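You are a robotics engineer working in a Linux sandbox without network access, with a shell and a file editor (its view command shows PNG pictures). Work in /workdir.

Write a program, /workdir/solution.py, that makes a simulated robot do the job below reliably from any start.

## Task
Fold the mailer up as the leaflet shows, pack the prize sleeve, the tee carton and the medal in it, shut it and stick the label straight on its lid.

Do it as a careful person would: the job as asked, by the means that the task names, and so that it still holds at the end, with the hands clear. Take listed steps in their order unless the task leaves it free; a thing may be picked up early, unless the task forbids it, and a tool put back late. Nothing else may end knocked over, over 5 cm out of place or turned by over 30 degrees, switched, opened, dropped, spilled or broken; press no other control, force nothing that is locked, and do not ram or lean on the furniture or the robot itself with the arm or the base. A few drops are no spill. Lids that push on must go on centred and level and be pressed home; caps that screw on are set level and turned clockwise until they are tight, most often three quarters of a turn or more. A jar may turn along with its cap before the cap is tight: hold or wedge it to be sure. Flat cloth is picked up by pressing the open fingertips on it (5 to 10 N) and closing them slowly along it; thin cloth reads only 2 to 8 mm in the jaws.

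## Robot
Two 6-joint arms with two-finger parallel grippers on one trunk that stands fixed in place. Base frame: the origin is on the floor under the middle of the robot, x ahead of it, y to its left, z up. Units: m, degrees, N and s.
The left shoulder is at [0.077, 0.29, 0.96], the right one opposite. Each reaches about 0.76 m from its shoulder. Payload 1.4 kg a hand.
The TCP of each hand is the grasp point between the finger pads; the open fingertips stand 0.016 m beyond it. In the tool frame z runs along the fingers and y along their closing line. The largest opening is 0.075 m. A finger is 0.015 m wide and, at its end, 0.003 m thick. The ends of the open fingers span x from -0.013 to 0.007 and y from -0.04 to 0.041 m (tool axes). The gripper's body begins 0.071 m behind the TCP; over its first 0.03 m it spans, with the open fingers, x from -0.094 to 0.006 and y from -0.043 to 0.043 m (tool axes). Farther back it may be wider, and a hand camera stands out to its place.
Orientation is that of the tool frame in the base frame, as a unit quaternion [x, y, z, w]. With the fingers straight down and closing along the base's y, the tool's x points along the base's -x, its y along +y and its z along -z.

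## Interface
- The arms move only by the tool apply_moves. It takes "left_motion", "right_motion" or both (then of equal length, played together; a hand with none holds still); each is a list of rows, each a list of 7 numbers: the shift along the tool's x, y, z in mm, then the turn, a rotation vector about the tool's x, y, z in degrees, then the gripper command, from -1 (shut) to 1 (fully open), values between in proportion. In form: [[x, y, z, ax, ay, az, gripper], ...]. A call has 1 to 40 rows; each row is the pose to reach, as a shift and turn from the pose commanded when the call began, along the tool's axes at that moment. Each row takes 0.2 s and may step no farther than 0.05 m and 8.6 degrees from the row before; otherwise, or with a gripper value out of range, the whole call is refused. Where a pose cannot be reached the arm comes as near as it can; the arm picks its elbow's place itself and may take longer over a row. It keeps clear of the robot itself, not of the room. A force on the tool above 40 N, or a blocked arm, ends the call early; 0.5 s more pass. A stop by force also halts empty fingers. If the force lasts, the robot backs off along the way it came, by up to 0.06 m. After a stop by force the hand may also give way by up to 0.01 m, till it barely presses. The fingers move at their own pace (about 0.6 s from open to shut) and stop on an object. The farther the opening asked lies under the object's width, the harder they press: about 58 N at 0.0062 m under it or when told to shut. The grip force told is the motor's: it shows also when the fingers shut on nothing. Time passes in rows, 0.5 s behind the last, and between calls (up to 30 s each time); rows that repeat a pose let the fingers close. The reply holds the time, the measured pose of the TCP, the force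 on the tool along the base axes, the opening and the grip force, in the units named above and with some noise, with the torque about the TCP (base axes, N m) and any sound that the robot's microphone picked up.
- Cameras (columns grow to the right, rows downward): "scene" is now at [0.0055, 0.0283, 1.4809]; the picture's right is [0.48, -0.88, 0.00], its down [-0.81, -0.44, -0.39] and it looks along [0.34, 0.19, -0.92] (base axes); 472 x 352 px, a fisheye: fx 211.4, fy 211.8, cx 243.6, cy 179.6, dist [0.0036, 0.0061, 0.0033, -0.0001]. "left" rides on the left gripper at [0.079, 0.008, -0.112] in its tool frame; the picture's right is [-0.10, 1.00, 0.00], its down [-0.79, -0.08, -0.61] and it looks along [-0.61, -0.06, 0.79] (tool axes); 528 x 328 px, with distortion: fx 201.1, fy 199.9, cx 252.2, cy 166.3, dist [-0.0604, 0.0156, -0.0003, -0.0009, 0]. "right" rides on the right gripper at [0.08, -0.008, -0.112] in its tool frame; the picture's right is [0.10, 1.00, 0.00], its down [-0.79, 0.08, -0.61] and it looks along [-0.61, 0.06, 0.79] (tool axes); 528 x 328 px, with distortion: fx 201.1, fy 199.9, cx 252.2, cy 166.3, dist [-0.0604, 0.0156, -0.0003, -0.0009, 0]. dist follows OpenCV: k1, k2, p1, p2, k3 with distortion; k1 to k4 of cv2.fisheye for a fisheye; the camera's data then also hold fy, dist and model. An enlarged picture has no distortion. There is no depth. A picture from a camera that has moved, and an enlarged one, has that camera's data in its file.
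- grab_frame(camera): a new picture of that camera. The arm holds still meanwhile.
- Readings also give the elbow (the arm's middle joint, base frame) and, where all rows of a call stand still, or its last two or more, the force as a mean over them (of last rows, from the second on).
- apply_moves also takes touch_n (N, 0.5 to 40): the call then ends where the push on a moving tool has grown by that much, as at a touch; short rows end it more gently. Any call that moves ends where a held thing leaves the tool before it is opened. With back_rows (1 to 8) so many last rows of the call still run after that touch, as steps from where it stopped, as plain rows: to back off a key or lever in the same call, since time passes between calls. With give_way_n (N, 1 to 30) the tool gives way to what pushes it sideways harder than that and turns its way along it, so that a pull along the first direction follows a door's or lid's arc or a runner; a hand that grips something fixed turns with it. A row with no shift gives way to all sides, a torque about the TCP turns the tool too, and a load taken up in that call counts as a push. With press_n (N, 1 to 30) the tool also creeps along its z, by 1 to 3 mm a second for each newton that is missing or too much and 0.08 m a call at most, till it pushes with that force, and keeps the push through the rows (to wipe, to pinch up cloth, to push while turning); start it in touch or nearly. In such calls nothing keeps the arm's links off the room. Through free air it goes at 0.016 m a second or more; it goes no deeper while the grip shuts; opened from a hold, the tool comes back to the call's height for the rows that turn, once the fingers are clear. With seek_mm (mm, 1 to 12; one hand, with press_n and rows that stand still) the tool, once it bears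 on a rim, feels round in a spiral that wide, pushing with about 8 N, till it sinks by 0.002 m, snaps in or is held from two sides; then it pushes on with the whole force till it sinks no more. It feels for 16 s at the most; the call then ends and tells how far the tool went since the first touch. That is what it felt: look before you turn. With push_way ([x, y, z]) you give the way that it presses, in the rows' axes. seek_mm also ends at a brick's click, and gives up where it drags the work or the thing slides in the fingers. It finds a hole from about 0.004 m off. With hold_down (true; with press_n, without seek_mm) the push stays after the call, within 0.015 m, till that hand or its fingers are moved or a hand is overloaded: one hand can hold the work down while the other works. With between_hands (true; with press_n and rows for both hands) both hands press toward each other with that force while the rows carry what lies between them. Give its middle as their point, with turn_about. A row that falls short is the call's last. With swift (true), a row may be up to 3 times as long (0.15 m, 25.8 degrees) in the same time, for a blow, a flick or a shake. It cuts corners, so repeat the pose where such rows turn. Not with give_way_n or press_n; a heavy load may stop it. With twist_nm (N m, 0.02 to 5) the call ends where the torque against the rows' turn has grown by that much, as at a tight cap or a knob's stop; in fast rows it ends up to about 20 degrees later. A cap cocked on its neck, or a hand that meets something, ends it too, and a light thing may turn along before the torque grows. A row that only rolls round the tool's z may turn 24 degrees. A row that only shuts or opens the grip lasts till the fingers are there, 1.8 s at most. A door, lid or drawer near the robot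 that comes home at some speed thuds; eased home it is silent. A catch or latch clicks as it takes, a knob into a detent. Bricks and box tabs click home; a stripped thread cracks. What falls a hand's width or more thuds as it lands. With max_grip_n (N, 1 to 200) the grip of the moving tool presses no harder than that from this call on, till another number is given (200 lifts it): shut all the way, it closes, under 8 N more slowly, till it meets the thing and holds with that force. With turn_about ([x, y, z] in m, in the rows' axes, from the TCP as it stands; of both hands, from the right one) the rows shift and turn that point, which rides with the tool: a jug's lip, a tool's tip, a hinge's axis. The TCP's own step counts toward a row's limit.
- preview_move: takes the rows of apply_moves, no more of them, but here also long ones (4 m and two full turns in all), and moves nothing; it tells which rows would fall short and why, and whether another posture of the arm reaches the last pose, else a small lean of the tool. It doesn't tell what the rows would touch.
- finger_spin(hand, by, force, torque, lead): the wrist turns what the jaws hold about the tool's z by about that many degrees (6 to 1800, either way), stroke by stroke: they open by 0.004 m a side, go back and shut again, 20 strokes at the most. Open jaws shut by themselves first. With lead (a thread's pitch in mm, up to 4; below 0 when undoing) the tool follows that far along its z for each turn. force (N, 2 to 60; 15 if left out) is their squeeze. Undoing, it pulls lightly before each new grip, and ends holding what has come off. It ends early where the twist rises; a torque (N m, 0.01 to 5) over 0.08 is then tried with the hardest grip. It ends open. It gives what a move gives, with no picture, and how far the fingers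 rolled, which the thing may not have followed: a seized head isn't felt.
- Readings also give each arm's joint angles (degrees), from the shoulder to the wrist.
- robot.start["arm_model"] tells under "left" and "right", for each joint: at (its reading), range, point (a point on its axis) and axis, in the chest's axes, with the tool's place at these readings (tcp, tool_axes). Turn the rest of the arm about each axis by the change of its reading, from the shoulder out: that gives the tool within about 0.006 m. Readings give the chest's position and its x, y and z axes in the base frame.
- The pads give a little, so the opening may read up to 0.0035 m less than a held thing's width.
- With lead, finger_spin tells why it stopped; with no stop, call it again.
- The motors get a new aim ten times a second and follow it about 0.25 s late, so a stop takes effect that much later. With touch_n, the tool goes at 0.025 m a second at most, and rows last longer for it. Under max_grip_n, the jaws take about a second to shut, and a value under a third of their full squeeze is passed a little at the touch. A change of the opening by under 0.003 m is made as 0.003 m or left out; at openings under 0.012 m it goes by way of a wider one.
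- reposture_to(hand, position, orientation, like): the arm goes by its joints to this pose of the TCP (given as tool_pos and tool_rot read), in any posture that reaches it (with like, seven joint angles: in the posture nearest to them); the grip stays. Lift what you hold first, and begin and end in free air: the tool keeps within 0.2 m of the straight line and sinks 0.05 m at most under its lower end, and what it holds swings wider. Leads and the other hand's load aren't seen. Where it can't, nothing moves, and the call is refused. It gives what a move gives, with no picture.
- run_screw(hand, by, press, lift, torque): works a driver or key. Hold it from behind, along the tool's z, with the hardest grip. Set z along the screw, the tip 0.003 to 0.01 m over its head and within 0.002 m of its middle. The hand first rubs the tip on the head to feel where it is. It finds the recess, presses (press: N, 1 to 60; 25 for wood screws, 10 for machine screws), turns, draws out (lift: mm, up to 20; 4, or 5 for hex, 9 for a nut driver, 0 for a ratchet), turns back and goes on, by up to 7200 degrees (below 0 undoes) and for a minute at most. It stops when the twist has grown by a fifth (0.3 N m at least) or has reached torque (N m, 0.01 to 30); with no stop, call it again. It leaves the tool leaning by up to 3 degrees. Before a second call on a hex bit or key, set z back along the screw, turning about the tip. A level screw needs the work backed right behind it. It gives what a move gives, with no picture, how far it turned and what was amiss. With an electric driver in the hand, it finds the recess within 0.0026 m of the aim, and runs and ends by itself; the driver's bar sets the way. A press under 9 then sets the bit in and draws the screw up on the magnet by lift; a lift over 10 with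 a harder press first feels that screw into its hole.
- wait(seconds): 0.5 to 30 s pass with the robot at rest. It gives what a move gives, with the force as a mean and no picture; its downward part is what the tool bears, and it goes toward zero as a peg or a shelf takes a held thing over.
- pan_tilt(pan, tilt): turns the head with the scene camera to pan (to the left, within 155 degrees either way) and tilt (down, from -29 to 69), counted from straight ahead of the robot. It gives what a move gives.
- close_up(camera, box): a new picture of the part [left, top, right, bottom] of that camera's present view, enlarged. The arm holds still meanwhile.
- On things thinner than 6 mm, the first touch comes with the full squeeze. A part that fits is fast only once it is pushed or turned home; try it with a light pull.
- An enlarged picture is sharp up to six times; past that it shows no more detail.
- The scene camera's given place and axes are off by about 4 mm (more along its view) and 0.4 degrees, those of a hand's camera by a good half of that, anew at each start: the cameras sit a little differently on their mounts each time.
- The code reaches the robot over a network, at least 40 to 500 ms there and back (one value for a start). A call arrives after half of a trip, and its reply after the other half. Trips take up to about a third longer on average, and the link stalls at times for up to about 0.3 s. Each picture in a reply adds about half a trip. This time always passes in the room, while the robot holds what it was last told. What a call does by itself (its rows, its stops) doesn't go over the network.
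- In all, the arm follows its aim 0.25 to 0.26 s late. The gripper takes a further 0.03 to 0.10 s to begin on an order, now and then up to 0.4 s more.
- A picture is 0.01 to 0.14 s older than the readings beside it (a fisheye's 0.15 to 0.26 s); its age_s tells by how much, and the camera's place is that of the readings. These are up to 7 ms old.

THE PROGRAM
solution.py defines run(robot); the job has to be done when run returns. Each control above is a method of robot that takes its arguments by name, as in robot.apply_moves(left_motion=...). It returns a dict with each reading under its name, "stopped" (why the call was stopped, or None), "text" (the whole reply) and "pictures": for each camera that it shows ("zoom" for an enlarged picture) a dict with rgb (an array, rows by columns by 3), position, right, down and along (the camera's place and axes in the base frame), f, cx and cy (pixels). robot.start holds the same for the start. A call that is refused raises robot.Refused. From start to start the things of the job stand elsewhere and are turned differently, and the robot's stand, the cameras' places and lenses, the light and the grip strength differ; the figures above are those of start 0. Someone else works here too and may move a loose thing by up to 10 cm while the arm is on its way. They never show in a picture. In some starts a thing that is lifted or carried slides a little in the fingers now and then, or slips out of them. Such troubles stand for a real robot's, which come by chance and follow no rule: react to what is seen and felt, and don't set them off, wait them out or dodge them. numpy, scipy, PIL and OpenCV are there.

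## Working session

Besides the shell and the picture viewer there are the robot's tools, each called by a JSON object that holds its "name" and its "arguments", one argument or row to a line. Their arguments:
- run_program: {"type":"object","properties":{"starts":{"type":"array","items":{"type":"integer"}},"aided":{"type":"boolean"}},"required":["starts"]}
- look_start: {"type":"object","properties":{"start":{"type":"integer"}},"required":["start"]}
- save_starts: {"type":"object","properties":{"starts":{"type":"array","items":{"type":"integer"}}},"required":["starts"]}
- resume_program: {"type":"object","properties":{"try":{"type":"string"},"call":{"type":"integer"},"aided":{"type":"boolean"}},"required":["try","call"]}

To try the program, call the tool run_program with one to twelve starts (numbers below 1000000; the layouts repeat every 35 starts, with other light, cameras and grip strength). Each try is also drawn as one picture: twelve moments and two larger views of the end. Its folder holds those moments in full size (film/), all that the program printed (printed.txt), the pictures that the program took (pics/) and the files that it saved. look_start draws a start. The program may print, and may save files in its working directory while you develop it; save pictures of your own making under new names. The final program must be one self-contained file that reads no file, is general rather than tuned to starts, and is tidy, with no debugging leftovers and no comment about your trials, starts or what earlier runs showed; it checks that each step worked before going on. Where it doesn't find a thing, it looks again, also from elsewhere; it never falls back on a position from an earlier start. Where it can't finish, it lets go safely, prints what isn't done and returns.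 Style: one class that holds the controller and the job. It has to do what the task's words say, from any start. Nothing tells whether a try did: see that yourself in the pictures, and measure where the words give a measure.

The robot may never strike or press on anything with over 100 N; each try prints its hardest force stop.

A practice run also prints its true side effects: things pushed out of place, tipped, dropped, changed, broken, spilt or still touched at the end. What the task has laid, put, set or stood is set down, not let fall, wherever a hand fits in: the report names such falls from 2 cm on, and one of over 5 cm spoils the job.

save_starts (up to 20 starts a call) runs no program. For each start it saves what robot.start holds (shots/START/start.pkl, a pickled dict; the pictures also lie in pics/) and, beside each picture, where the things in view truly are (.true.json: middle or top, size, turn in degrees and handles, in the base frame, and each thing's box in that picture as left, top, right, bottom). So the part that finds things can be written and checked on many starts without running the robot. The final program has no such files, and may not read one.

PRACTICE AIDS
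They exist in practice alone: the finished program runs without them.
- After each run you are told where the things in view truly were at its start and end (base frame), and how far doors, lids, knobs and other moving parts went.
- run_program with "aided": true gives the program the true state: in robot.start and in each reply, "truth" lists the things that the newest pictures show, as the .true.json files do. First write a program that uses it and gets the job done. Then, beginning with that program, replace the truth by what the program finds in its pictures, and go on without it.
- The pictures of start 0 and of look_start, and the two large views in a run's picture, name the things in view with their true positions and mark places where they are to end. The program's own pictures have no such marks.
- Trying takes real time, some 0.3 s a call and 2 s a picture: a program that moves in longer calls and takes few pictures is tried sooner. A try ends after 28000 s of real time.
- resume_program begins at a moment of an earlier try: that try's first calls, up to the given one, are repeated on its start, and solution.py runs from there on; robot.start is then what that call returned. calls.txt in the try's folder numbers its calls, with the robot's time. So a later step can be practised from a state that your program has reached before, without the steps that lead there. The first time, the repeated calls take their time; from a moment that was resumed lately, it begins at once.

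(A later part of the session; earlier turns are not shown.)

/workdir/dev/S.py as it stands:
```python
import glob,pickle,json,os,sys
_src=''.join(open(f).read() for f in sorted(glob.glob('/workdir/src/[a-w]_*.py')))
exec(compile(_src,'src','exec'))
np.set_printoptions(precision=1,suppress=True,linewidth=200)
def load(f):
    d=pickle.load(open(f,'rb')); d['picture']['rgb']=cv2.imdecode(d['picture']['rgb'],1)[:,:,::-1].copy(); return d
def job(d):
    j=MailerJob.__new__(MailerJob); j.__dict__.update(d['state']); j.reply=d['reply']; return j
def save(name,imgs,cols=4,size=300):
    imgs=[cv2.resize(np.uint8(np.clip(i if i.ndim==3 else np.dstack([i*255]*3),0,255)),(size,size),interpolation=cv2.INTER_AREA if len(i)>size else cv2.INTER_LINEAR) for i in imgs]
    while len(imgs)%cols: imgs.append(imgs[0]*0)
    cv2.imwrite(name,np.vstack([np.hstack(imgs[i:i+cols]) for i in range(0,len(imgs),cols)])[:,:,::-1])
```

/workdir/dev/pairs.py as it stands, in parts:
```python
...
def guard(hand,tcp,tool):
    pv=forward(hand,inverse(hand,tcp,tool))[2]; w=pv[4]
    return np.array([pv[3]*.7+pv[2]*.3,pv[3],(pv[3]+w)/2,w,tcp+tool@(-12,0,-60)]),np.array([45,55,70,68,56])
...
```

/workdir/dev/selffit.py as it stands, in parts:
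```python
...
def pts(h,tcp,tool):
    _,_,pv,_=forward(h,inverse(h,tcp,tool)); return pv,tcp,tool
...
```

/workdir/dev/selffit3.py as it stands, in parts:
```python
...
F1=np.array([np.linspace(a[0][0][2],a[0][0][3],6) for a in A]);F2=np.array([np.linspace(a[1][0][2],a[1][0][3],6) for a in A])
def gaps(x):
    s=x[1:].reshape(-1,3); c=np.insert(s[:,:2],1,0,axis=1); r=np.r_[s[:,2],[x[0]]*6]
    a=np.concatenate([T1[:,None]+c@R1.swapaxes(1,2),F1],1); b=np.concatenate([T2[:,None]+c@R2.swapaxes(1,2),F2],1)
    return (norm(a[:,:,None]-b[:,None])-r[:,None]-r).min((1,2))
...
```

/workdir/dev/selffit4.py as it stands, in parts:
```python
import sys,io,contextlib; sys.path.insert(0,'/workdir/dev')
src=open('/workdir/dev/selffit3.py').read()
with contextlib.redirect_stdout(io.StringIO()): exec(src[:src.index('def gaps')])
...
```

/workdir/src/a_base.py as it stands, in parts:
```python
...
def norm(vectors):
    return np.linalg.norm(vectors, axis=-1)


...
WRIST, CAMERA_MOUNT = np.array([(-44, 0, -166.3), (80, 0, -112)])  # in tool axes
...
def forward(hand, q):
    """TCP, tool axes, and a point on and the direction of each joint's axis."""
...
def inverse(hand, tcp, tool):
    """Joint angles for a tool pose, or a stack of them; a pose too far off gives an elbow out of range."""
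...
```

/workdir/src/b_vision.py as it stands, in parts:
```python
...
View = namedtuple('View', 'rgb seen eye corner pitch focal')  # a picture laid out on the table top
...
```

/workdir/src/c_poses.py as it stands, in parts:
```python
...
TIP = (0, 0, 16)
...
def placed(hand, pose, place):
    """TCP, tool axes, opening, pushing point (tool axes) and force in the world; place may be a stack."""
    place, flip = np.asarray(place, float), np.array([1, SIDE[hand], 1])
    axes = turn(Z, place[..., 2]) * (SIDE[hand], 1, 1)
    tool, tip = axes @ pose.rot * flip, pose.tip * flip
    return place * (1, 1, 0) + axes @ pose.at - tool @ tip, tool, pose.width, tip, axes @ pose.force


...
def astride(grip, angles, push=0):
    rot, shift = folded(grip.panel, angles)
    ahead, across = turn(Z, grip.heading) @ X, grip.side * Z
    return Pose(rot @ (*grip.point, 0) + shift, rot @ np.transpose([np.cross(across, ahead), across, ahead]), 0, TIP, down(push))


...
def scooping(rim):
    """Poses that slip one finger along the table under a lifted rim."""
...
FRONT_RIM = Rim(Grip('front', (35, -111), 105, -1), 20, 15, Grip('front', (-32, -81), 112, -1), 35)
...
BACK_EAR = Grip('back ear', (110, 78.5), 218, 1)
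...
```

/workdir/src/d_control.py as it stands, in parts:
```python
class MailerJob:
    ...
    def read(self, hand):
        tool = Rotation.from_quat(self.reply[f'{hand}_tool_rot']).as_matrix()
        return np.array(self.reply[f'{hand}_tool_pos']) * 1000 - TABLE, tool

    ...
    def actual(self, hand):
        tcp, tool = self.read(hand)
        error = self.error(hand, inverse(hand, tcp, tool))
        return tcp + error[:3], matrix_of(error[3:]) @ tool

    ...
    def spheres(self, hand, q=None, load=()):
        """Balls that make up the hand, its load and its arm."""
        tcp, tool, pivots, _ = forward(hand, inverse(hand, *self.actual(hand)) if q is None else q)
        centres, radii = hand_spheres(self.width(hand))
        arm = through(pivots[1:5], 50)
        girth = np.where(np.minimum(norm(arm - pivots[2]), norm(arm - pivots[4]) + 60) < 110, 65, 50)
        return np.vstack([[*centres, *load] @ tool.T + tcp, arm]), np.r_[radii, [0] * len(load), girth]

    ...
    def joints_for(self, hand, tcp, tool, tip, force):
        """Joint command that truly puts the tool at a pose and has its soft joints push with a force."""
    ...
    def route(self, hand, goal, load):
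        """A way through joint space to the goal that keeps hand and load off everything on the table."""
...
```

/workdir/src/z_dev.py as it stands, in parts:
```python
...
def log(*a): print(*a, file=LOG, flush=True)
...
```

```bash
cd /workdir; cat > dev/lg <<'EOF'
#!/bin/bash
# lg RUN from [to]
awk -v a=$2 -v b=${3:-9999} '{n=substr($1,2)+0} n>=a&&n<=b' /workdir/runs/$1/log.txt | sed -E 's/>check_grip//; s/fold_//; s/ tilt 0//; s/stage>clear_way>//; s/hand out of reach, approached as far as the arm can: row [0-9]+ //; s/\[([0-9]+) [0-9]+s\]/\1/; s/ +/ /g; s/ \/ None.*//' | cut -c1-${W:-210}
EOF
chmod +x dev/lg; dev/lg 073_start12 57 125 | grep -v "measure.*scene"; echo; dev/lg 073_start0 69 76; echo; dev/lg 073_start7 80 240 | grep -v "grip.* [12]\.[0-9]$"; echo; dev/lg 073_start21 80 155;  tail -qn1 runs/073*/log.txt
```

```text
57 watch [380.2 59.8 -90.7] m0.81 err [-3.8 3.8 0.3] 
57 errors right [-1. 0. 0.3 -0.3 -2.9 -1.1 0.8 0.8 5.7 16.9 -4.2 4.5 -1.2 -0. -1.7 0.7 -0.8 -0.7 -0.1 -0.2 -0. ]
57 == STEP 3 folding the front wall
58 SHIFT tee carton [ 451.6 385.3 -159.2]
62 measure tee carton left [ 452.6 381.7 -159.5] err [-2.4 -1.3 -0.5]
64 grip front>shift>pick>clamp left 0.0
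67 watch [380.2 59.8 -90.7] m0.81 err [-3.8 3.8 0.3] 
67 FAILED folding the front wall : the left hand holds 0.0 mm instead of 39 mm
67 == STEP 3 folding the front wall
69 SHIFT sleeve [605.4 289.3 -80.3]
73 measure sleeve left [604.6 287.6 -80.9] err [-4.4 1.6 -0.9]
75 grip front>shift>pick>clamp left 42.3
77 grip front>shift>set_down left 42.3
80 shifted to [620. 400. -90.]
87 watch [420.9 61.1 -53.9] m0.82 err [-5.1 4.1 0.1] 
94 watch [421.7 61.3 -51.2] m0.82 err [-4.3 3.3 -0.2] 
108 watch [421.2 61.4 -50.9] m0.79 err [-4.8 4.4 0.1] F=11 Rbe=4(0)
112 grip front>lift>clamp left 2.5
115 grip front>bend left 2.7
117 grip front>bend left 2.5
118 grip front>carry left 2.5
121 watch [412.7 62.6 -48.5] m0.65 err [-4.3 3.6 -0.5] F=68 Lfe=5(-11) Rbe=4
121 FAILED folding the front wall : the front fold did not stay
121 == STEP 3 folding the front wall

69 shifted to [ 420. 380. -120.]
69 SHIFT medal [ 481.1 -268.3 -1.1]
70 measure medal scene [ 481.1 -268.3 -1.3] err [-4.9 -4.3 -0.3]
73 measure medal right None 
76 watch [485.3 -34.3 128.1] m0.81 err [-2.7 -5.3 0.1] 
76 FAILED folding the front wall : the medal was moved
76 == STEP 3 folding the front wall

80 shifted to [ 620. -440. -60.]
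87 watch [422.6 -26.8 -55.5] m0.83 err [-2.4 0.2 -0.5] 
94 watch [423.4 -21.9 -49.9] m0.83 err [-2.6 0.1 -0.9] 
108 watch [423.4 -22.1 -49.5] m0.79 err [-1.6 -0.1 -0.5] F=7 Rbe=4(0)
119 watch [422.3 -22.7 -49.1] m0.79 err [-1.7 0.3 -1.1] F=12 Rbe=4(0)
132 watch [407.7 73.3 -54.5] m0.90 err [-1.3 0.3 -0.5] F=85 Lfe=-13 Rfe=-10 Rbe=6 Lw=-4(0)
132 == STEP 4 bending a back ear
147 watch [407.7 73.4 -54.4] m0.92 err [-1.3 0.4 -0.4] F=86 T=-4 Lfe=-14 Rfe=-11 Rbe=7(0) Lw=-4
158 watch [407.6 73. -54.5] m0.92 err [-1.4 0. -0.5] F=86 T=-4 Lfe=-14 Rfe=-11 Lbe=12 Rbe=8(0) Lw=-5
170 watch [407.9 74.3 -54.6] m0.93 err [-1.1 0.3 -0.6] F=85 T=-4 Lfe=-14 Rfe=-11 Lbe=65 Rbe=7 Lw=-4(0)
170 == STEP 5 folding the back wall
178 grip back>bend left 4.3
184 watch [ 411.2 122.1 -104.9] m0.97 err [-0.8 -0.9 -0.9] F=86 B=77 Lfe=-12 Rfe=-13 Lbe=23(21)
184 == STEP 6 folding the left ears
193 watch [433.2 101.5 -84.2] m0.94 err [ 0.2 -0.5 -0.2] F=87 B=76 Lfe=-13 Rfe=-13 Lbe=21
217 watch [432.7 101.8 -83.9] m0.76 err [-0.3 -1.2 0.1] F=85 B=66 Lfe=86 Rfe=-14 Lbe=81 Lw=-1(64)
217 == STEP 7 folding the right ears
226 watch [405.4 80.7 -71.9] m0.85 err [ 0.4 -0.3 -0.9] F=87 B=65 Lfe=86 Rfe=-13 Lbe=81 Lw=-2(64)
233 grip ears>take>clamp right 0.0
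238 watch [405.6 80.2 -72.1] m0.86 err [-0.4 -0.8 -0.1] F=87 B=64 Lfe=86 Rfe=-13 Lbe=81 Lw=-2(64)
238 FAILED folding the right ears : the right hand holds 0.0 mm instead of 2.7 mm
238 == STEP 7 folding the right ears

82 shifted to [ 480. 520. -120.]
89 watch [465.5 -27.5 -90.2] m0.80 err [ 2.5 -5.5 -0.2] 
96 watch [471.7 17.6 -47.9] m0.81 err [ 2.7 -6.4 0.1] 
103 watch [469.6 20.1 -44.4] m0.81 err [ 3.6 -5.9 0.6] 
117 watch [469.6 20. -44.1] m0.78 err [ 3.6 -6. -0.1] F=7
128 watch [469. 19.5 -43.7] m0.78 err [ 4. -6.5 0.3] F=13
129 ! front>lift>approach>travel left (row 19: the arm would meet the other arm; short by 0.011 m and 1.0 degrees)
130 ! front>lift>approach>travel left (row 1: the arm would meet the other arm; short by 0.047 m and 4.0 degrees)
131 ! front>lift>approach>travel left (row 1: the arm would meet the other arm; short by 0.03 m and 3.0 degrees)
131 ! front>lift>approach>travel right (row 1: the arm would meet the other arm; short by 0.026 m and 3.0 degrees)
131 ! front>lift>approach>travel stopped in row 1 (left hand): the arm was blocked (arm near the other arm); the commanded pose is now the measured one
132 ! let_go>release left (row 5: the arm would meet the other arm; short by 0.023 m and 0.0 degrees)
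133 ! let_go>release left (row 1: the arm would meet the other arm; short by 0.022 m and 0.0 degrees)
133 ! let_go>release right (row 1: the arm would meet the other arm; short by 0.034 m and 5.0 degrees)
134 ! let_go>release left (row 1: the arm would meet the other arm; short by 0.021 m and 0.0 degrees)
134 ! let_go>release right (row 1: the arm would meet the other arm; short by 0.03 m and 4.0 degrees)
134 ! let_go>release stopped in row 1 (left hand): the arm was blocked (arm near the other arm); the commanded pose is now the measured one
139 watch [469.8 19.3 -43.4] m0.80 err [ 3.8 -5.7 0.6] F=15
139 FAILED folding the front wall : a move was cut short (stopped in row 1 (left hand): the arm was blocked (arm near the other arm); the commanded pose is now the measured one)
139 == STEP 3 folding the front wall
144 ! front>lift>approach>travel left (row 21: the arm would meet the other arm; short by 0.022 m and 2.0 degrees)
145 ! front>lift>approach>travel left (row 1: the arm would meet the other arm; short by 0.036 m and 3.0 degrees)
146 ! front>lift>approach>travel left (row 1: the arm would meet the other arm; short by 0.034 m and 2.0 degrees)
146 ! front>lift>approach>travel right (row 1: the arm would meet the other arm; short by 0.026 m and 4.0 degrees)
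146 ! front>lift>approach>travel stopped in row 1 (left hand): the arm was blocked (arm near the other arm); the commanded pose is now the measured one
147 ! let_go>release left (row 5: the arm would meet the other arm; short by 0.025 m and 0.0 degrees)
148 ! let_go>release left (row 1: the arm would meet the other arm; short by 0.023 m and 0.0 degrees)
148 ! let_go>release right (row 1: the arm would meet the other arm; short by 0.037 m and 5.0 degrees)
149 ! let_go>release left (row 1: the arm would meet the other arm; short by 0.022 m and 0.0 degrees)
149 ! let_go>release right (row 1: the arm would meet the other arm; short by 0.031 m and 4.0 degrees)
149 ! let_go>release stopped in row 1 (left hand): the arm was blocked (arm near the other arm); the commanded pose is now the measured one
154 watch [472.8 18. -42.7] m0.80 err [ 3.8 -6. 0.3] F=15
154 FAILED folding the front wall : a move was cut short (stopped in row 1 (left hand): the arm was blocked (arm near the other arm); the commanded pose is now the measured one)
154 == STEP 3 folding the front wall
[92 173s] END real 358 cpu 37
[143 339s] END real 942 cpu 34
[170 408s] END real 978 cpu 38
[107 219s] END real 438 cpu 31
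[264 680s] END real 2081 cpu 53
```

```bash
cd /workdir && python3 dev/show.py runs/073_start0/p_0073.pkl runs/073_start3/p_0084.pkl runs/073_start12/p_0121.pkl runs/073_start7/p_0184.pkl; ls runs/073_start3/p_008*; sed -n '/^12[89] /p;/^10[4-7] /p' runs/073_start21/moves.txt | cut -c1-200;  sed -n '/^17[1-9] /p;/^18[0-3] /p;/^19[4-9] /p;/^2[01][0-9] /p' runs/073_start7/moves.txt | cut -c1-150
```

```text
runs/073_start3/p_0084.pkl
runs/073_start3/p_0089.pkl
104 fold_front>hold_flat>approach>travel r tip [135.3  -0.4  74.7] lag [-0.1 -0.5  4.6] w 0.0 F [-7. -2.  0.]
106 fold_front>hold_flat>move r tip [133.7  -2.5   2.7] lag [-2.7 -0.8  2.7] w 0.0 F [ 1. -1. 14.]
107 fold_front>lift>pinch>approach>travel l tip [ 33.5 -71.6  70. ] lag [2.4 0.3 1.3] w 75.0 F [-1.  1.  0.]
129 fold_front>lift>approach>travel l tip [34.6 -8.7 96.6] lag [ 24.7 119.4  23.4] w 40.0 F [ 1.  1. -0.]
172 fold_back>take>approach>travel l tip [102.8 100.4  97. ] lag [0.8 0.5 1.7] w 29.6 F [-3. -0.  1.]
174 fold_back>take>move l tip [93.2 77.4 27.1] lag [-1.7 -0.5 -0.8] w 29.6 F [ 1. -0. -1.]
175 fold_back>take>clamp>move l tip [92.  76.3 28.6] lag [-1.9 -1.9  0.5] w 2.0 F [ 1.  1. -0.]
176 fold_back>bend>move l tip [93.5 55.8 39.8] lag [-1.8 -0.3 -0.8] w 2.0 F [1. 1. 4.]
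177 fold_back>carry l tip [ 63.6 112.8  41.7] lag [-8.6 -5.2  0.3] w 2.1 F [1. 0. 1.]
178 fold_back>bend>move l tip [105.8  23.3  27.4] lag [-0.5 -3.9  9.1] w 4.3 F [-0.  1. 11.]
179 fold_back>bend>wait
180 fold_back>bend>move l tip [111.   52.   31.1] lag [-0.6  0.9  0.5] w 2.1 F [-2. -1.  2.]
181 fold_back>carry l tip [110.3  52.9  32.9] lag [0.3 0.3 2.3] w 2.1 F [-2. -1.  1.]
182 fold_back>release l tip [134.6  54.3  99.5] lag [-0.6 -0.7 -0.7] w 24.1 F [ 0. -0. -0.]
183 fold_back>release>park>travel l tip [ 369.4 -172.4  219.4] lag [-0.1 -0.6 -0.6] w 74.9 F [0. 0. 0.]
194 fold_ears>hold_flat>approach>travel r tip [132.4   0.7  70.6] lag [0.4 2.6 0.6] w 0.0 F [-2. -0.  0.]
196 fold_ears>hold_flat>move r tip [135.1  -1.8   3.4] lag [-1.7 -0.2  3.5] w 0.0 F [-2. -2. 14.]
197 fold_ears>take>approach>travel l tip [131.4  40.5 100.8] lag [-0.7 -0.   1.9] w 36.3 F [-2.  0. -0.]
199 fold_ears>take>move l tip [107.9  44.   34.1] lag [-1.4 -0.1  1.5] w 36.3 F [ 0. -0. -0.]
200 fold_ears>take>clamp>move l tip [108.4  44.   33.3] lag [-1.4  0.4  0.7] w 2.1 F [-0.  1.  1.]
201 fold_ears>bend>move l tip [56.9 34.3 34.3] lag [-2.2 -1.  -0.5] w 2.1 F [-2.  1.  0.]
202 fold_ears>bend>wait
203 fold_ears>bend>move l tip [81.7 25.7 37.5] lag [-1.4  0.3  0.4] w 2.1 F [ 0. -0.  1.]
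204 fold_ears>release l tip [ 81.8   2.8 139.2] lag [ 0.4 -0.3  0.4] w 20.1 F [ 1. -1.  1.]
205 fold_ears>release>park>travel l tip [ 367.5 -172.1  220.6] lag [-0.2 -0.3  0.6] w 74.8 F [-1. -0. -1.]
206 fold_ears>take>approach>travel l tip [105.5 -52.5 111.4] lag [-0.6  0.3  0.3] w 35.7 F [0. 1. 0.]
208 fold_ears>take>move l tip [110.  -51.1  34.7] lag [-1.2  0.8  0.3] w 35.7 F [-0.  0.  1.]
209 fold_ears>take>clamp>move l tip [110.7 -51.2  33.6] lag [-1.4  1.5 -0.8] w 2.0 F [-0.  1.  0.]
210 fold_ears>bend>move l tip [ 54.4 -34.4  34.6] lag [ 0.4 -1.6 -0.8] w 2.0 F [ 0.  0. -0.]
211 fold_ears>bend>wait
212 fold_ears>bend>move l tip [ 81.3 -20.6  36.6] lag [1.7 0.4 0.3] w 2.0 F [ 0. -0. -1.]
213 fold_ears>release l tip [ 81.  -30.  144.8] lag [ 0.1  0.1 -0.7] w 20.0 F [-2.  0. -0.]
214 fold_ears>release>park>travel l tip [ 368.3 -171.9  220.1] lag [0.  0.5 0.1] w 75.0 F [ 1. -0.  1.]
215 fold_ears>release r tip [151.2   0.8  75.5] lag [ 0.9 -0.2 -2.2] w 0.0 F [-1. -0. -1.]
216 fold_ears>release>park>travel r tip [ 526.6 -262.4  219.8] lag [ 0.3  1.  -0.2] w 74.7 F [ 1. -1.  0.]
219 fold_ears>stage>take>approach>travel l tip [ 60.5 -51.8 110.3] lag [-0.5  0.5  0.3] w 39.9 F [-1.  0.  0.]
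```

View /tmp/a.png

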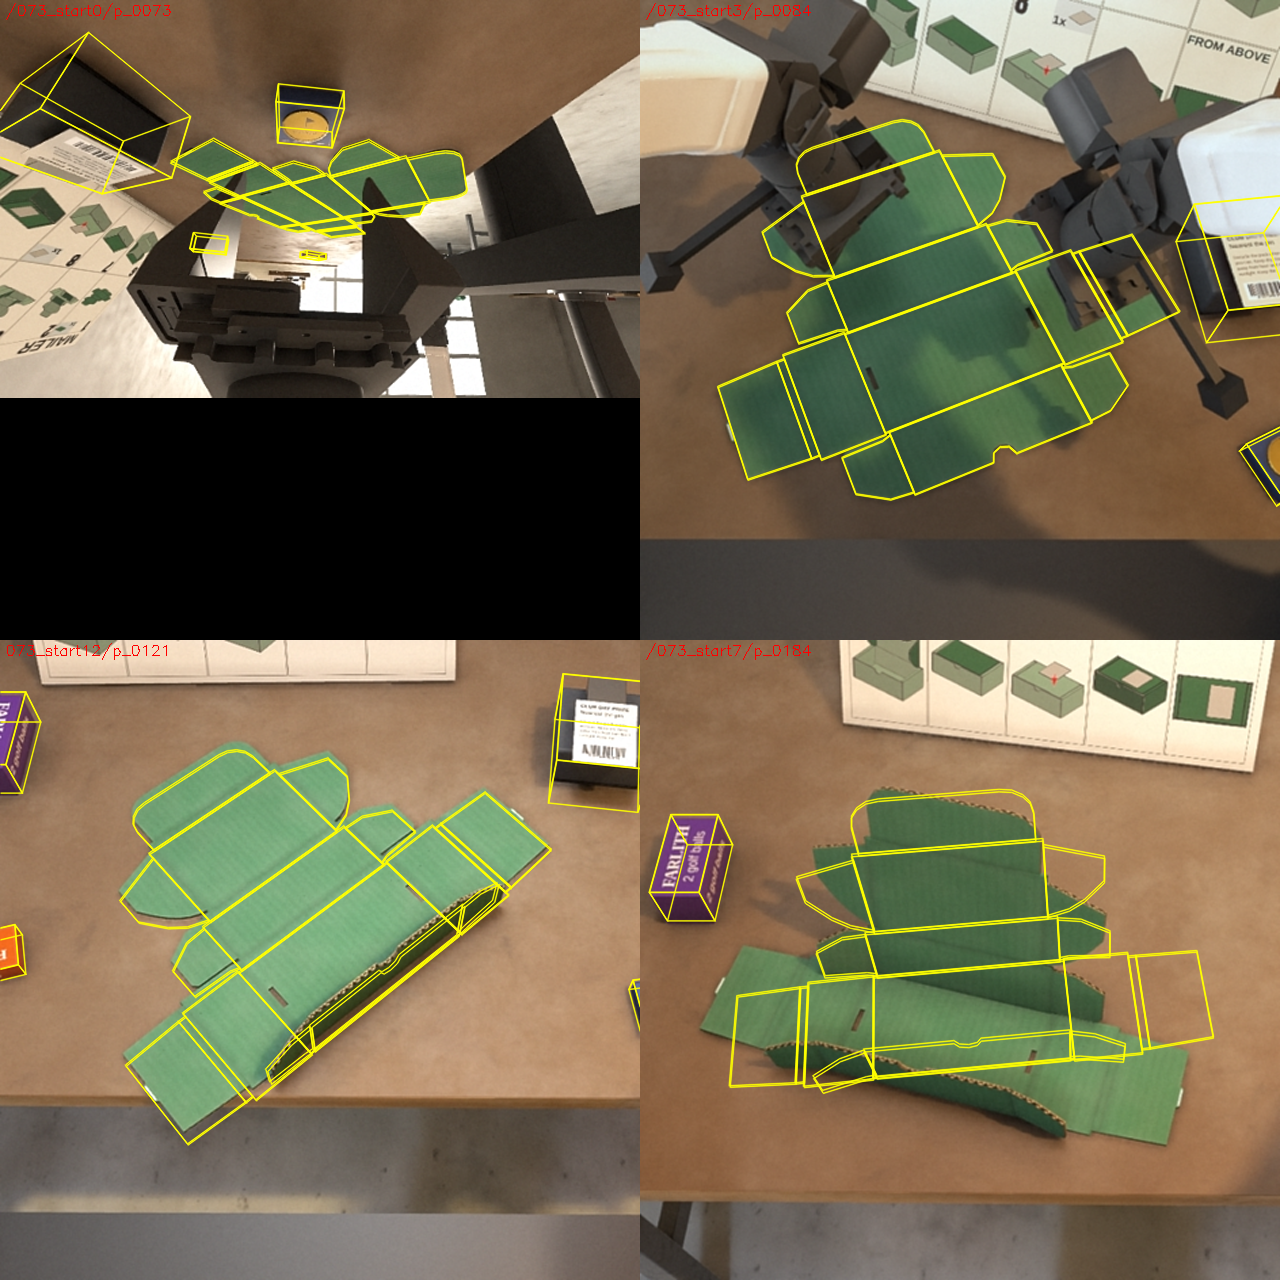

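```bash
cd /workdir && cat > dev/olddef <<'EOF'
#!/usr/bin/env python3
import sys,re
s=open('/workdir/dev/lib2.py').read()
if len(sys.argv)==1: print(re.findall(r'def (\w+)',s))
for n in sys.argv[1:]: print(re.findall(rf'^( *)(def {n}\(.*?\n)(?=\1?\S|\Z)',s,re.S|re.M)[-1][1])
EOF
chmod +x dev/olddef; dev/olddef | cut -c1-900; grep -ho "F=[0-9.]* B=.*" data/old/057_log.txt | head -3; ls runs/073_start7/film
```

```text
['ori', 'FP', 'FM', 'dn', 'err', 'box', 'aim', 'm', 'm2', 'servo', 'load', 'at', 'F', 'Tq', 'w', 'say', 'ang', 'look', 'park', 'drag', 'hold', 'pinch', 'unpinch', 'lift', 'wallf', 'wallgrip', 'eargrip', 'chain3', 'seq', 'carry', 'goto', 'slide', 'pt', 'setf', 'shift', 'wing', 'resync', 'two', 'behind', 'swing', 'takefront', 'dropfront', 'die', 'roll', 'beh', 'latch', 'side', 'finish', 'pack', 'takeside', 'dropside', 'wingpath', 'foldwing', 'flapf', 'flapgrip', 'preflap', 'corner', 'close', 'rear', 'wingpose', 'foldwing', 'preflap', 'flaptip', 'close', 'rear', 'lidpush', 'P', 'close', 'rear', 'flaptip', 'close', 'rear', 'close', 'rear', 'close', 'rear', 'on', 'close', 'rear']
F=86.1 B=75.1 L=-1.3 Lfe=83.1 Ro=0.6 Rt=0.1 Ri=0.1 Rfe=84.1 Rbe=81.2 Rw=-1.4 | box [-4.  7.  2.] -89.0 0
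F=86.0 B=75.1 Lo=-0.0 Lt=0.6 Li=5.9 Lfe=83.1 Ro=0.6 Rt=0.1 Rfe=84.1 Rbe=81.2 | box [0. 0. 2.] -89.0 0
F=86.0 B=75.1 Lo=0.0 Lt=-0.3 Li=12.7 Lfe=83.1 Ro=0.6 Rt=0.1 Rfe=84.1 Rbe=81.2 | box [0. 0. 2.] -89.0 0
00_0s.png
01_16s.png
02_57s.png
03_84s.png
04_116s.png
05_161s.png
06_232s.png
07_340s.png
08_468s.png
09_553s.png
10_612s.png
11_681s.png
```

```bash
cd /workdir && grep -l "eargrip" dev/e*.py | tr '\n' ' '; dev/olddef eargrip wing | cut -c1-330; for f in $(grep -l "eargrip" dev/e*.py | sort -V | tail -3); do echo "## $f"; cut -c1-330 $f | head -24; done
```

```text
dev/e28.py dev/e33.py dev/e34.py dev/e38.py def eargrip(s,th,ph,e,r,psi,cam):
    o,rr,n=wallf(s,th); ee=X1*cd(ph)+n*sd(ph)
    return o+X1*80+rr*r+ee*e,tool(-(ee*cd(psi)+rr*sd(psi)),cam*(ee*sd(psi)-rr*cd(psi)))

def wing(th,ph,e,r,psi,cam,L=0):
    o,rr,n=wallf(1,th); o=o+rr*57.3; _,rr,n=wallf(1,th+L); ee=X1*cd(ph)+n*sd(ph)
    return o+X1*72+rr*r+ee*e,tool(-(ee*cd(psi)+rr*sd(psi)),cam*(ee*sd(psi)-rr*cd(psi)))

## dev/e33.py
def run(robot):
    b=D2(robot); h,o='left','right'; b.dz={'left':0,'right':-3}; b.look(); b.box()
    G=lambda th:wallgrip(th,-32,32,22)
    b.m(h,(G(76)[0]+UP*50,G(76)[1],36,TIP),(*G(76),36,TIP),(*G(76),36,TIP),(*G(76),0,TIP),hold=2,max_grip_n=200)
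    b.m(h,*[(*G(a),0,TIP,dn(6)) for a in seq(76,150,7)],hold=2); log(b.ang('F',h)); b.call('wait',seconds=20); log(b.ang('F',h))
    b.m(h,*[(*G(a),0,TIP,dn(2)) for a in seq(150,85,7)],(*G(85),30,TIP),(*G(85),30,TIP),(G(85)[0]+UP*70,G(85)[1],30,TIP)); b.look('rest',h); b.box()
    goto(b,h,(95,72,110),ori(-90,10,0),75,TIP)
    for tops in((3,10,20,30),(4,14,26,36)):
        a0,Rp,A=pinch(b,h,(129,72),(1,0),10,tops,F=15,sq=9,cl=8,tag='p',names='Lbe B')
        unpinch(b,h,a0,Rp,A,tops[-1]); b.look(None,h); b.box()
    E=lambda th,ph,psi,e=27,r=27:eargrip(1,th,ph,e,r,psi,1); R=E(0,40,8)[1]; B=FM(36)
    b.m(h,((140,74,60),R,36,B),((134,74,12),R,36,B)); b.m(h,((130,74,4),R,36,B),((108,74,4),R,36,B),step=0.007,hold=1); b.say('under',h,B); b.look('under',h)
    b.m(h,(*E(0,40,8,24,25),0,TIP),step=0.008,hold=2); b.say('grip',h); b.look('grip',h)
    if not 0.1<b.w(h)<5: return
    b.m(h,*[(*E(0,a,8,24,25),0,TIP,dn(3)) for a in seq(40,110,7)],hold=2); b.say('ear',h); b.look('ear',h); b.call('wait',seconds=8)
    b.m(h,*[(*E(0,a,8,24,25),0,TIP,dn(1)) for a in seq(110,65,7)],(*E(0,65,8,24,25),16,TIP),hold=1); b.look('rest',h); b.box()
    E2=lambda th,ph:E(th,ph,38,30,29)
    b.m(h,(*E2(0,65),16,TIP),(*E2(0,65),16,TIP),(*E2(0,65),0,TIP),hold=2); b.say('grip',h); b.look('grip2',h)
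    if not 0.1<b.w(h)<5: return
    b.m(h,*[(*E2(a,65),0,TIP,dn(4)) for a in seq(0,60,7)],hold=2); b.say('wall',h); b.look('w60',h)
    b.m(h,*[(*E2(a,65),0,TIP,dn(1)) for a in seq(60,35,7)]); carry(b,h,*E2(35,65),.42,.06,-70,0); b.look('c1',h)
    b.m(h,*[(*E2(a,65),0,TIP,dn(3)) for a in seq(35,50,7)]); carry(b,h,*E2(50,65),.41,.05,-100,1); b.look('c2',h)
    for k0,k1 in(((50,65),(85,25)),((85,25),(105,0)),((105,0),(146,0))):
        b.m(h,*[(*E2(*k),0,TIP,dn(6)) for k in seq(k0,k1,6)],hold=2); b.say('wall',h); b.look(f'w{k1[0]}',h)
## dev/e34.py
def run(robot):
    b=D2(robot); h,o='left','right'; b.dz={'left':0,'right':-3}; b.look(); b.box()
    p=b.at(h); R=b.true(h)[1]; b.go(h,None,None,-.3,hold=2); b.go(h,b.cmd[h][0]-R[:,2]*.04+UP*.02); b.go(h,b.cmd[h][0]+UP*.05,hold=2); resync(b,h); b.look('free'); b.box()
    for h,o in(('left','right'),('right','left')):
        if h=='right':
            v,R=takefront(b,o); carry(b,o,v,R,.41,.06,-76,0); dropfront(b,o,v,R); b.look(); b.box()
        goto(b,o,(135,0,110),ori(0,0,30),50,TIP); b.hold(o,(135,0),ori(0,0,30),12,w=50)
        swing(b,h,lambda ph:eargrip(1,np.interp(ph,[0,60],[83,76]),ph,30,30,38,1),(3,5),138,35,8,'be')
        swing(b,h,lambda ph:eargrip(-1,86,ph,29,33,100,-1),(-3,5),145,35,4,'fe')
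        b.park(h); lift(b,o); b.park(o); b.look('ears'); b.box()
## dev/e38.py
def run(robot):
    b=D2(robot); b.dz={'left':0,'right':-3}; h,o='left','right'
    setf(b,.41,.02,-90); v,Rv=wallgrip(86,44,36,30); b.cmd[o]=b.aim(o,v,Rv,0,TIP,dn(12))[:2]; b.grip[o]=-1; b.look(); b.box()
    b.m(o,(v,Rv,0,TIP),(v,Rv,30,TIP),(v,Rv,30,TIP),(v-Rv[:,2]*40+UP*60,Rv,30,TIP))
    G=lambda th:eargrip(1,th,84,28,28,40,1)
    v,R=G(76); goto(b,o,v+UP*70,R,30,TIP); b.m(o,(v-R[:,2]*30,R,30,TIP),(v,R,30,TIP),(v,R,30,TIP),(v,R,0,TIP),hold=2,max_grip_n=200); b.say('ear',o)
    b.m(o,(*G(84),0,TIP,dn(4)),(*G(90),0,TIP,dn(10)),hold=2); b.look('held',o); b.box()
    roll3(b,h,1)
    b.m(h,((86,-4,24),ori(-90,28,0),70,FM(70)),hold=2); b.look('open',h); b.m(h,((100,-24,100),ori(-90,28,0),70,FM(70)),max_grip_n=200); b.look('sc')
```

```bash
cd /workdir && BARE=1 python3 dev/show.py runs/073_start7/p_0198.pkl runs/073_start7/p_0207.pkl runs/073_start7/p_0217.pkl runs/073_start7/p_0238.pkl
```

```text
(no output)
```

View /tmp/a.png

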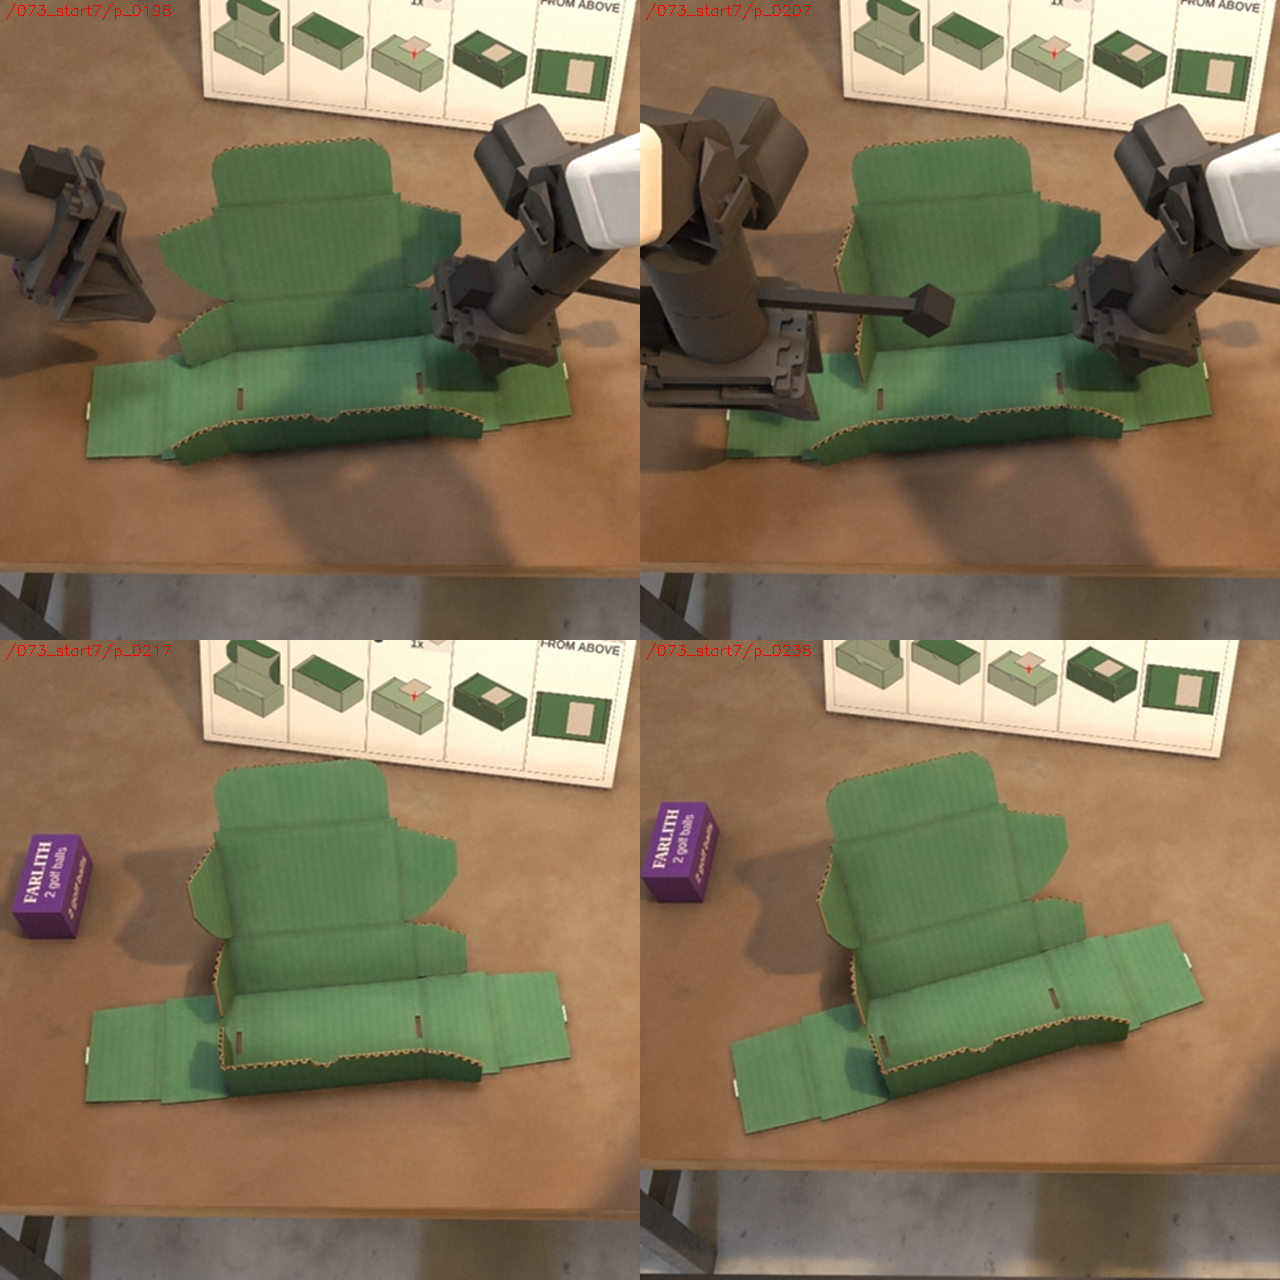

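```bash
cd /workdir && sed -n '/^22[7-9] /p;/^23[0-5] /p' runs/073_start7/moves.txt | cut -c1-150; python3 - <<'EOF'
import sys; sys.path.insert(0,'/workdir/dev')
from pairs import *
d=load('runs/073_start7/p_0231.pkl'); j=job(d)
for a in ((65,2),(76,2),(83,2),(76,20)):
    t,R=placed('right',astride(BACK_EAR,a),j.box)[:2]; print(a,inverse('right',t,R),j.joints_for('right',t,R,np.array(TIP),np.zeros(3)))
d=load('runs/073_start21/p_0128.pkl'); j=job(d); print(j.read('right'),j.box)
import zlib,base64
s=pickle.loads(zlib.decompress(base64.b64decode(open('runs/073_start21/ck_0057.b64').read()))); j.leaflet=View(*s['leaflet'][0]),np.float64(s['leaflet'][1])
path=j.route('left',inverse('left',*placed('left',scooping(FRONT_RIM)[0],j.box)[:2]),())
for q in path:
    t,R=forward('left',q)[:2]; (a,r),(b,s)=guard('left',t,R),guard('right',*j.actual('right')); D=norm(a[:,None]-b)-r[:,None]-s; D[-1,-1]=999
    A,B=j.spheres('left',q),j.spheres('right'); print(t,D.min().round(),np.unravel_index(D.argmin(),D.shape),(norm(A[0][:,None]-B[0])-A[1][:,None]-B[1]).min().round())
EOF
BARE=1 python3 dev/show.py runs/073_start7/p_0231.pkl runs/073_start21/p_0128.pkl
```

```text
227 fold_ears>hold_flat>approach>travel l tip [136.1  -1.   70.5] lag [-1.2  0.7  0.5] w 0.0 F [0. 0. 0.]
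229 fold_ears>hold_flat>move l tip [135.5  -0.4   5.8] lag [-0.5  0.3  5.8] w 0.0 F [-1.  1. 16.]
230 fold_ears>take>approach>travel r tip [135.5 -59.3  73.3] lag [ 0.5  0.6 -1.9] w 35.7 F [ 2. -1. -1.]
232 fold_ears>take>move r tip [113.5 -10.   23.6] lag [-65.3 -25.   -5.2] w 35.7 F [-3. -1.  0.]
233 fold_ears>take>clamp>move r tip [112.5  -8.   23.5] lag [-63.9 -23.5  -5.3] w 0.0 F [ 0.  1. -1.]
234 let_go>release r tip [138.1  -2.   84.3] lag [-2.9 -1.4 -6.7] w 20.0 F [ 5.  0. -2.]
235 let_go>release>park>travel r tip [ 447.  -336.   219.4] lag [-0.5  1.6 -0.6] w 75.0 F [-1.  1. -0.]
(65, 2) [ 20.9 110.2 -30.3 119.1  37.  -82.3] [ 21.4  77.   39.4  87.   37.2 -82.7]
(76, 2) [ 21.1  90.1   7.4  90.   37.5 -81.8] [ 21.7  87.3  21.   86.9  37.6 -81.9]
(83, 2) [ 21.2  70.   47.4  63.   37.9 -81.6] [ 21.8  68.5  50.2  59.9  37.9 -81.6]
(76, 20) [ 22.4  57.7  70.6  37.5  43.1 -53.1] [ 22.9  56.7  72.3  34.6  43.1 -52.9]
(array([555.9, -82.9,  13.9]), array([[-0.7, -0.7,  0.1],
       [-0.6,  0.6,  0.5],
       [-0.4,  0.3, -0.9]])) [469.6  20.  -44.1]
[216.1 478.6 245.5] 580.0 (np.int64(3), np.int64(2)) 458.0
[203.1 506.8 254.5] 612.0 (np.int64(3), np.int64(2)) 463.0
[259.1 499.3 241.1] 560.0 (np.int64(3), np.int64(2)) 462.0
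[316.8 475.6 226.2] 497.0 (np.int64(3), np.int64(2)) 454.0
[371.3 434.8 210. ] 423.0 (np.int64(3), np.int64(2)) 431.0
[417.5 377.8 192.5] 341.0 (np.int64(3), np.int64(2)) 349.0
[450.7 306.8 173.7] 254.0 (np.int64(3), np.int64(2)) 262.0
[466.9 225.4 153.6] 170.0 (np.int64(3), np.int64(2)) 178.0
[463.4 138.5 132.6] 103.0 (np.int64(3), np.int64(2)) 108.0
[438.6  51.3 110.5] 64.0 (np.int64(3), np.int64(0)) 41.0
[392.8 -30.4  87.8] 86.0 (np.int64(2), np.int64(0)) 17.0
[398.1 -51.3  87.3] 73.0 (np.int64(2), np.int64(0)) -1.0
[401.5 -69.9  86.2] 65.0 (np.int64(2), np.int64(0)) -16.0
[403.2 -86.   84.6] 61.0 (np.int64(2), np.int64(0)) -26.0
```

View /tmp/a.png

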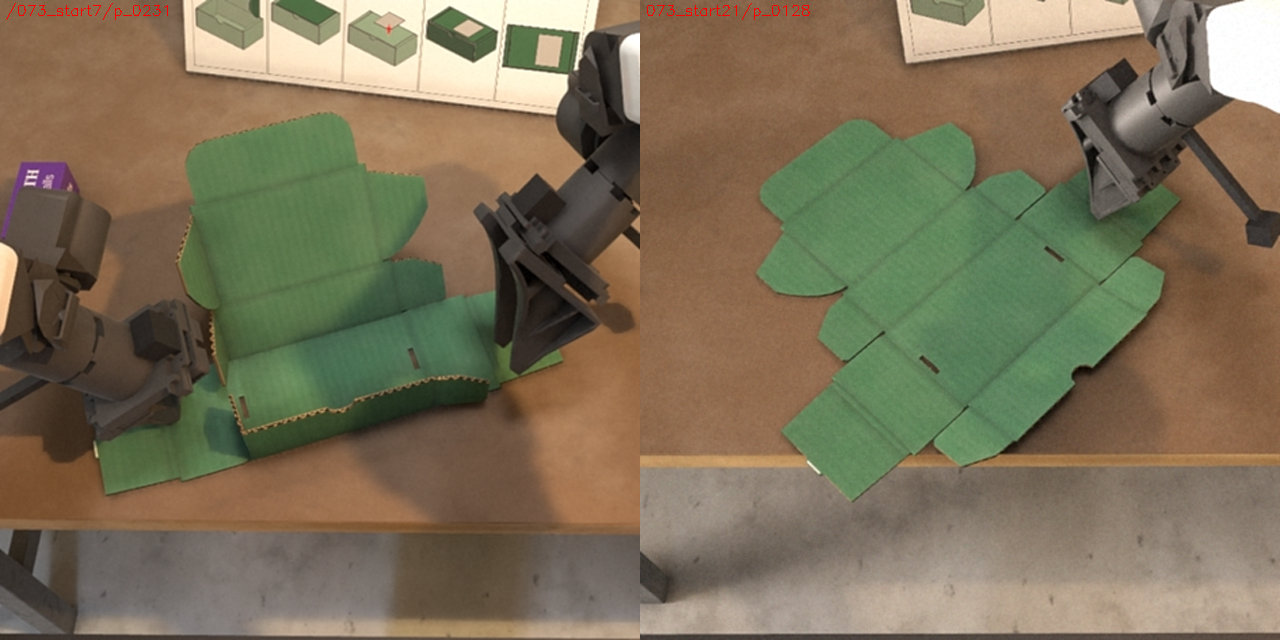

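```bash
cd /workdir && cat > dev/selffit5.py <<'EOF'
import sys,io,contextlib,zlib,base64; sys.path.insert(0,'/workdir/dev')
src=open('/workdir/dev/selffit3.py').read()
with contextlib.redirect_stdout(io.StringIO()): exec(src[:src.index('def gaps')])
def line(pv): return np.array([*np.linspace(pv[1],pv[2],10),*np.linspace(pv[2],pv[3],20),*np.linspace(pv[3],pv[4],6)])
def g(a,b): D=norm(line(a)[:,None]-line(b)); return D.min().round(),*map(int,np.unravel_index(D.argmin(),D.shape))
d=load('runs/073_start21/p_0128.pkl'); j=job(d)
s=pickle.loads(zlib.decompress(base64.b64decode(open('runs/073_start21/ck_0057.b64').read()))); j.leaflet=View(*s['leaflet'][0]),np.float64(s['leaflet'][1])
path=j.route('left',inverse('left',*placed('left',scooping(FRONT_RIM)[0],j.box)[:2]),()); B=pts('right',*j.actual('right'))[0]; print(B)
for q in path[-6:]: t,R,pv,_=forward('left',q); print(t,g(pv,B),pv[3],pv[4],t+R@CAMERA_MOUNT,norm(line(B)-(t+R@CAMERA_MOUNT)).min().round())
for f in ('070_start12/p_0110','070_start12/p_0115','070_start3/p_0101','073_start7/p_0121','073_start12/p_0110'):
    j=job(load(f'runs/{f}.pkl'))
    if '115' not in f: B=pts('right',*j.read('right'))[0]
    t,R=j.read('left'); print(f,g(pts('left',t,R)[0],B),norm(line(B)-(t+R@CAMERA_MOUNT)).min().round())
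G=np.array([(*g(a[0],b[0]),min(norm(line(p[0])-(o[1]+o[2]@(-20,0,-60))).min() for p,o in((a,b),(b,a)))) for a,b,w in A])
m=G[:,3]>160; print(m.sum(),np.sort(G[m,0]).astype(int))
EOF
python3 dev/selffit5.py
```

```text
[[  60.  -300.   220. ]
 [  79.1 -294.   220. ]
 [ 311.1 -221.3  322.7]
 [ 540.7 -149.3  246.8]
 [ 563.7 -142.1  176.9]
 [ 563.7 -142.1  176.9]]
[463.4 138.5 132.6] (np.float64(222.0), 35, 24) [401.1  52.8 339.6] [413.7  43.7 267.2] [352.2 151.4 212.7] 348.0
[438.6  51.3 110.5] (np.float64(169.0), 34, 19) [351.2 -22.2 310.3] [363.1 -35.3 238.5] [321.4  78.1 177.5] 303.0
[392.8 -30.4  87.8] (np.float64(143.0), 29, 12) [283.5 -84.9 279.8] [ 293.4 -102.1  208.5] [273.1  12.9 140. ] 287.0
[398.1 -51.3  87.3] (np.float64(122.0), 29, 12) [ 289.4 -106.5  279.5] [ 298.7 -123.   208. ] [278.4  -8.  139.5] 270.0
[401.5 -69.9  86.2] (np.float64(104.0), 29, 12) [ 293.5 -125.8  278.7] [ 302.1 -141.6  206.9] [281.8 -26.6 138.5] 256.0
[403.2 -86.   84.6] (np.float64(90.0), 29, 12) [ 295.7 -142.6  277.3] [ 303.8 -157.7  205.3] [283.4 -42.7 136.9] 246.0
070_start12/p_0110 (np.float64(146.0), 29, 8) 283.0
070_start12/p_0115 (np.float64(143.0), 29, 8) 281.0
070_start3/p_0101 (np.float64(135.0), 35, 27) 243.0
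073_start7/p_0121 (np.float64(99.0), 29, 6) 256.0
073_start12/p_0110 (np.float64(143.0), 29, 8) 282.0
20 [118 126 128 128 130 132 132 138 143 145 146 150 151 151 154 166 173 178 179 183]
```

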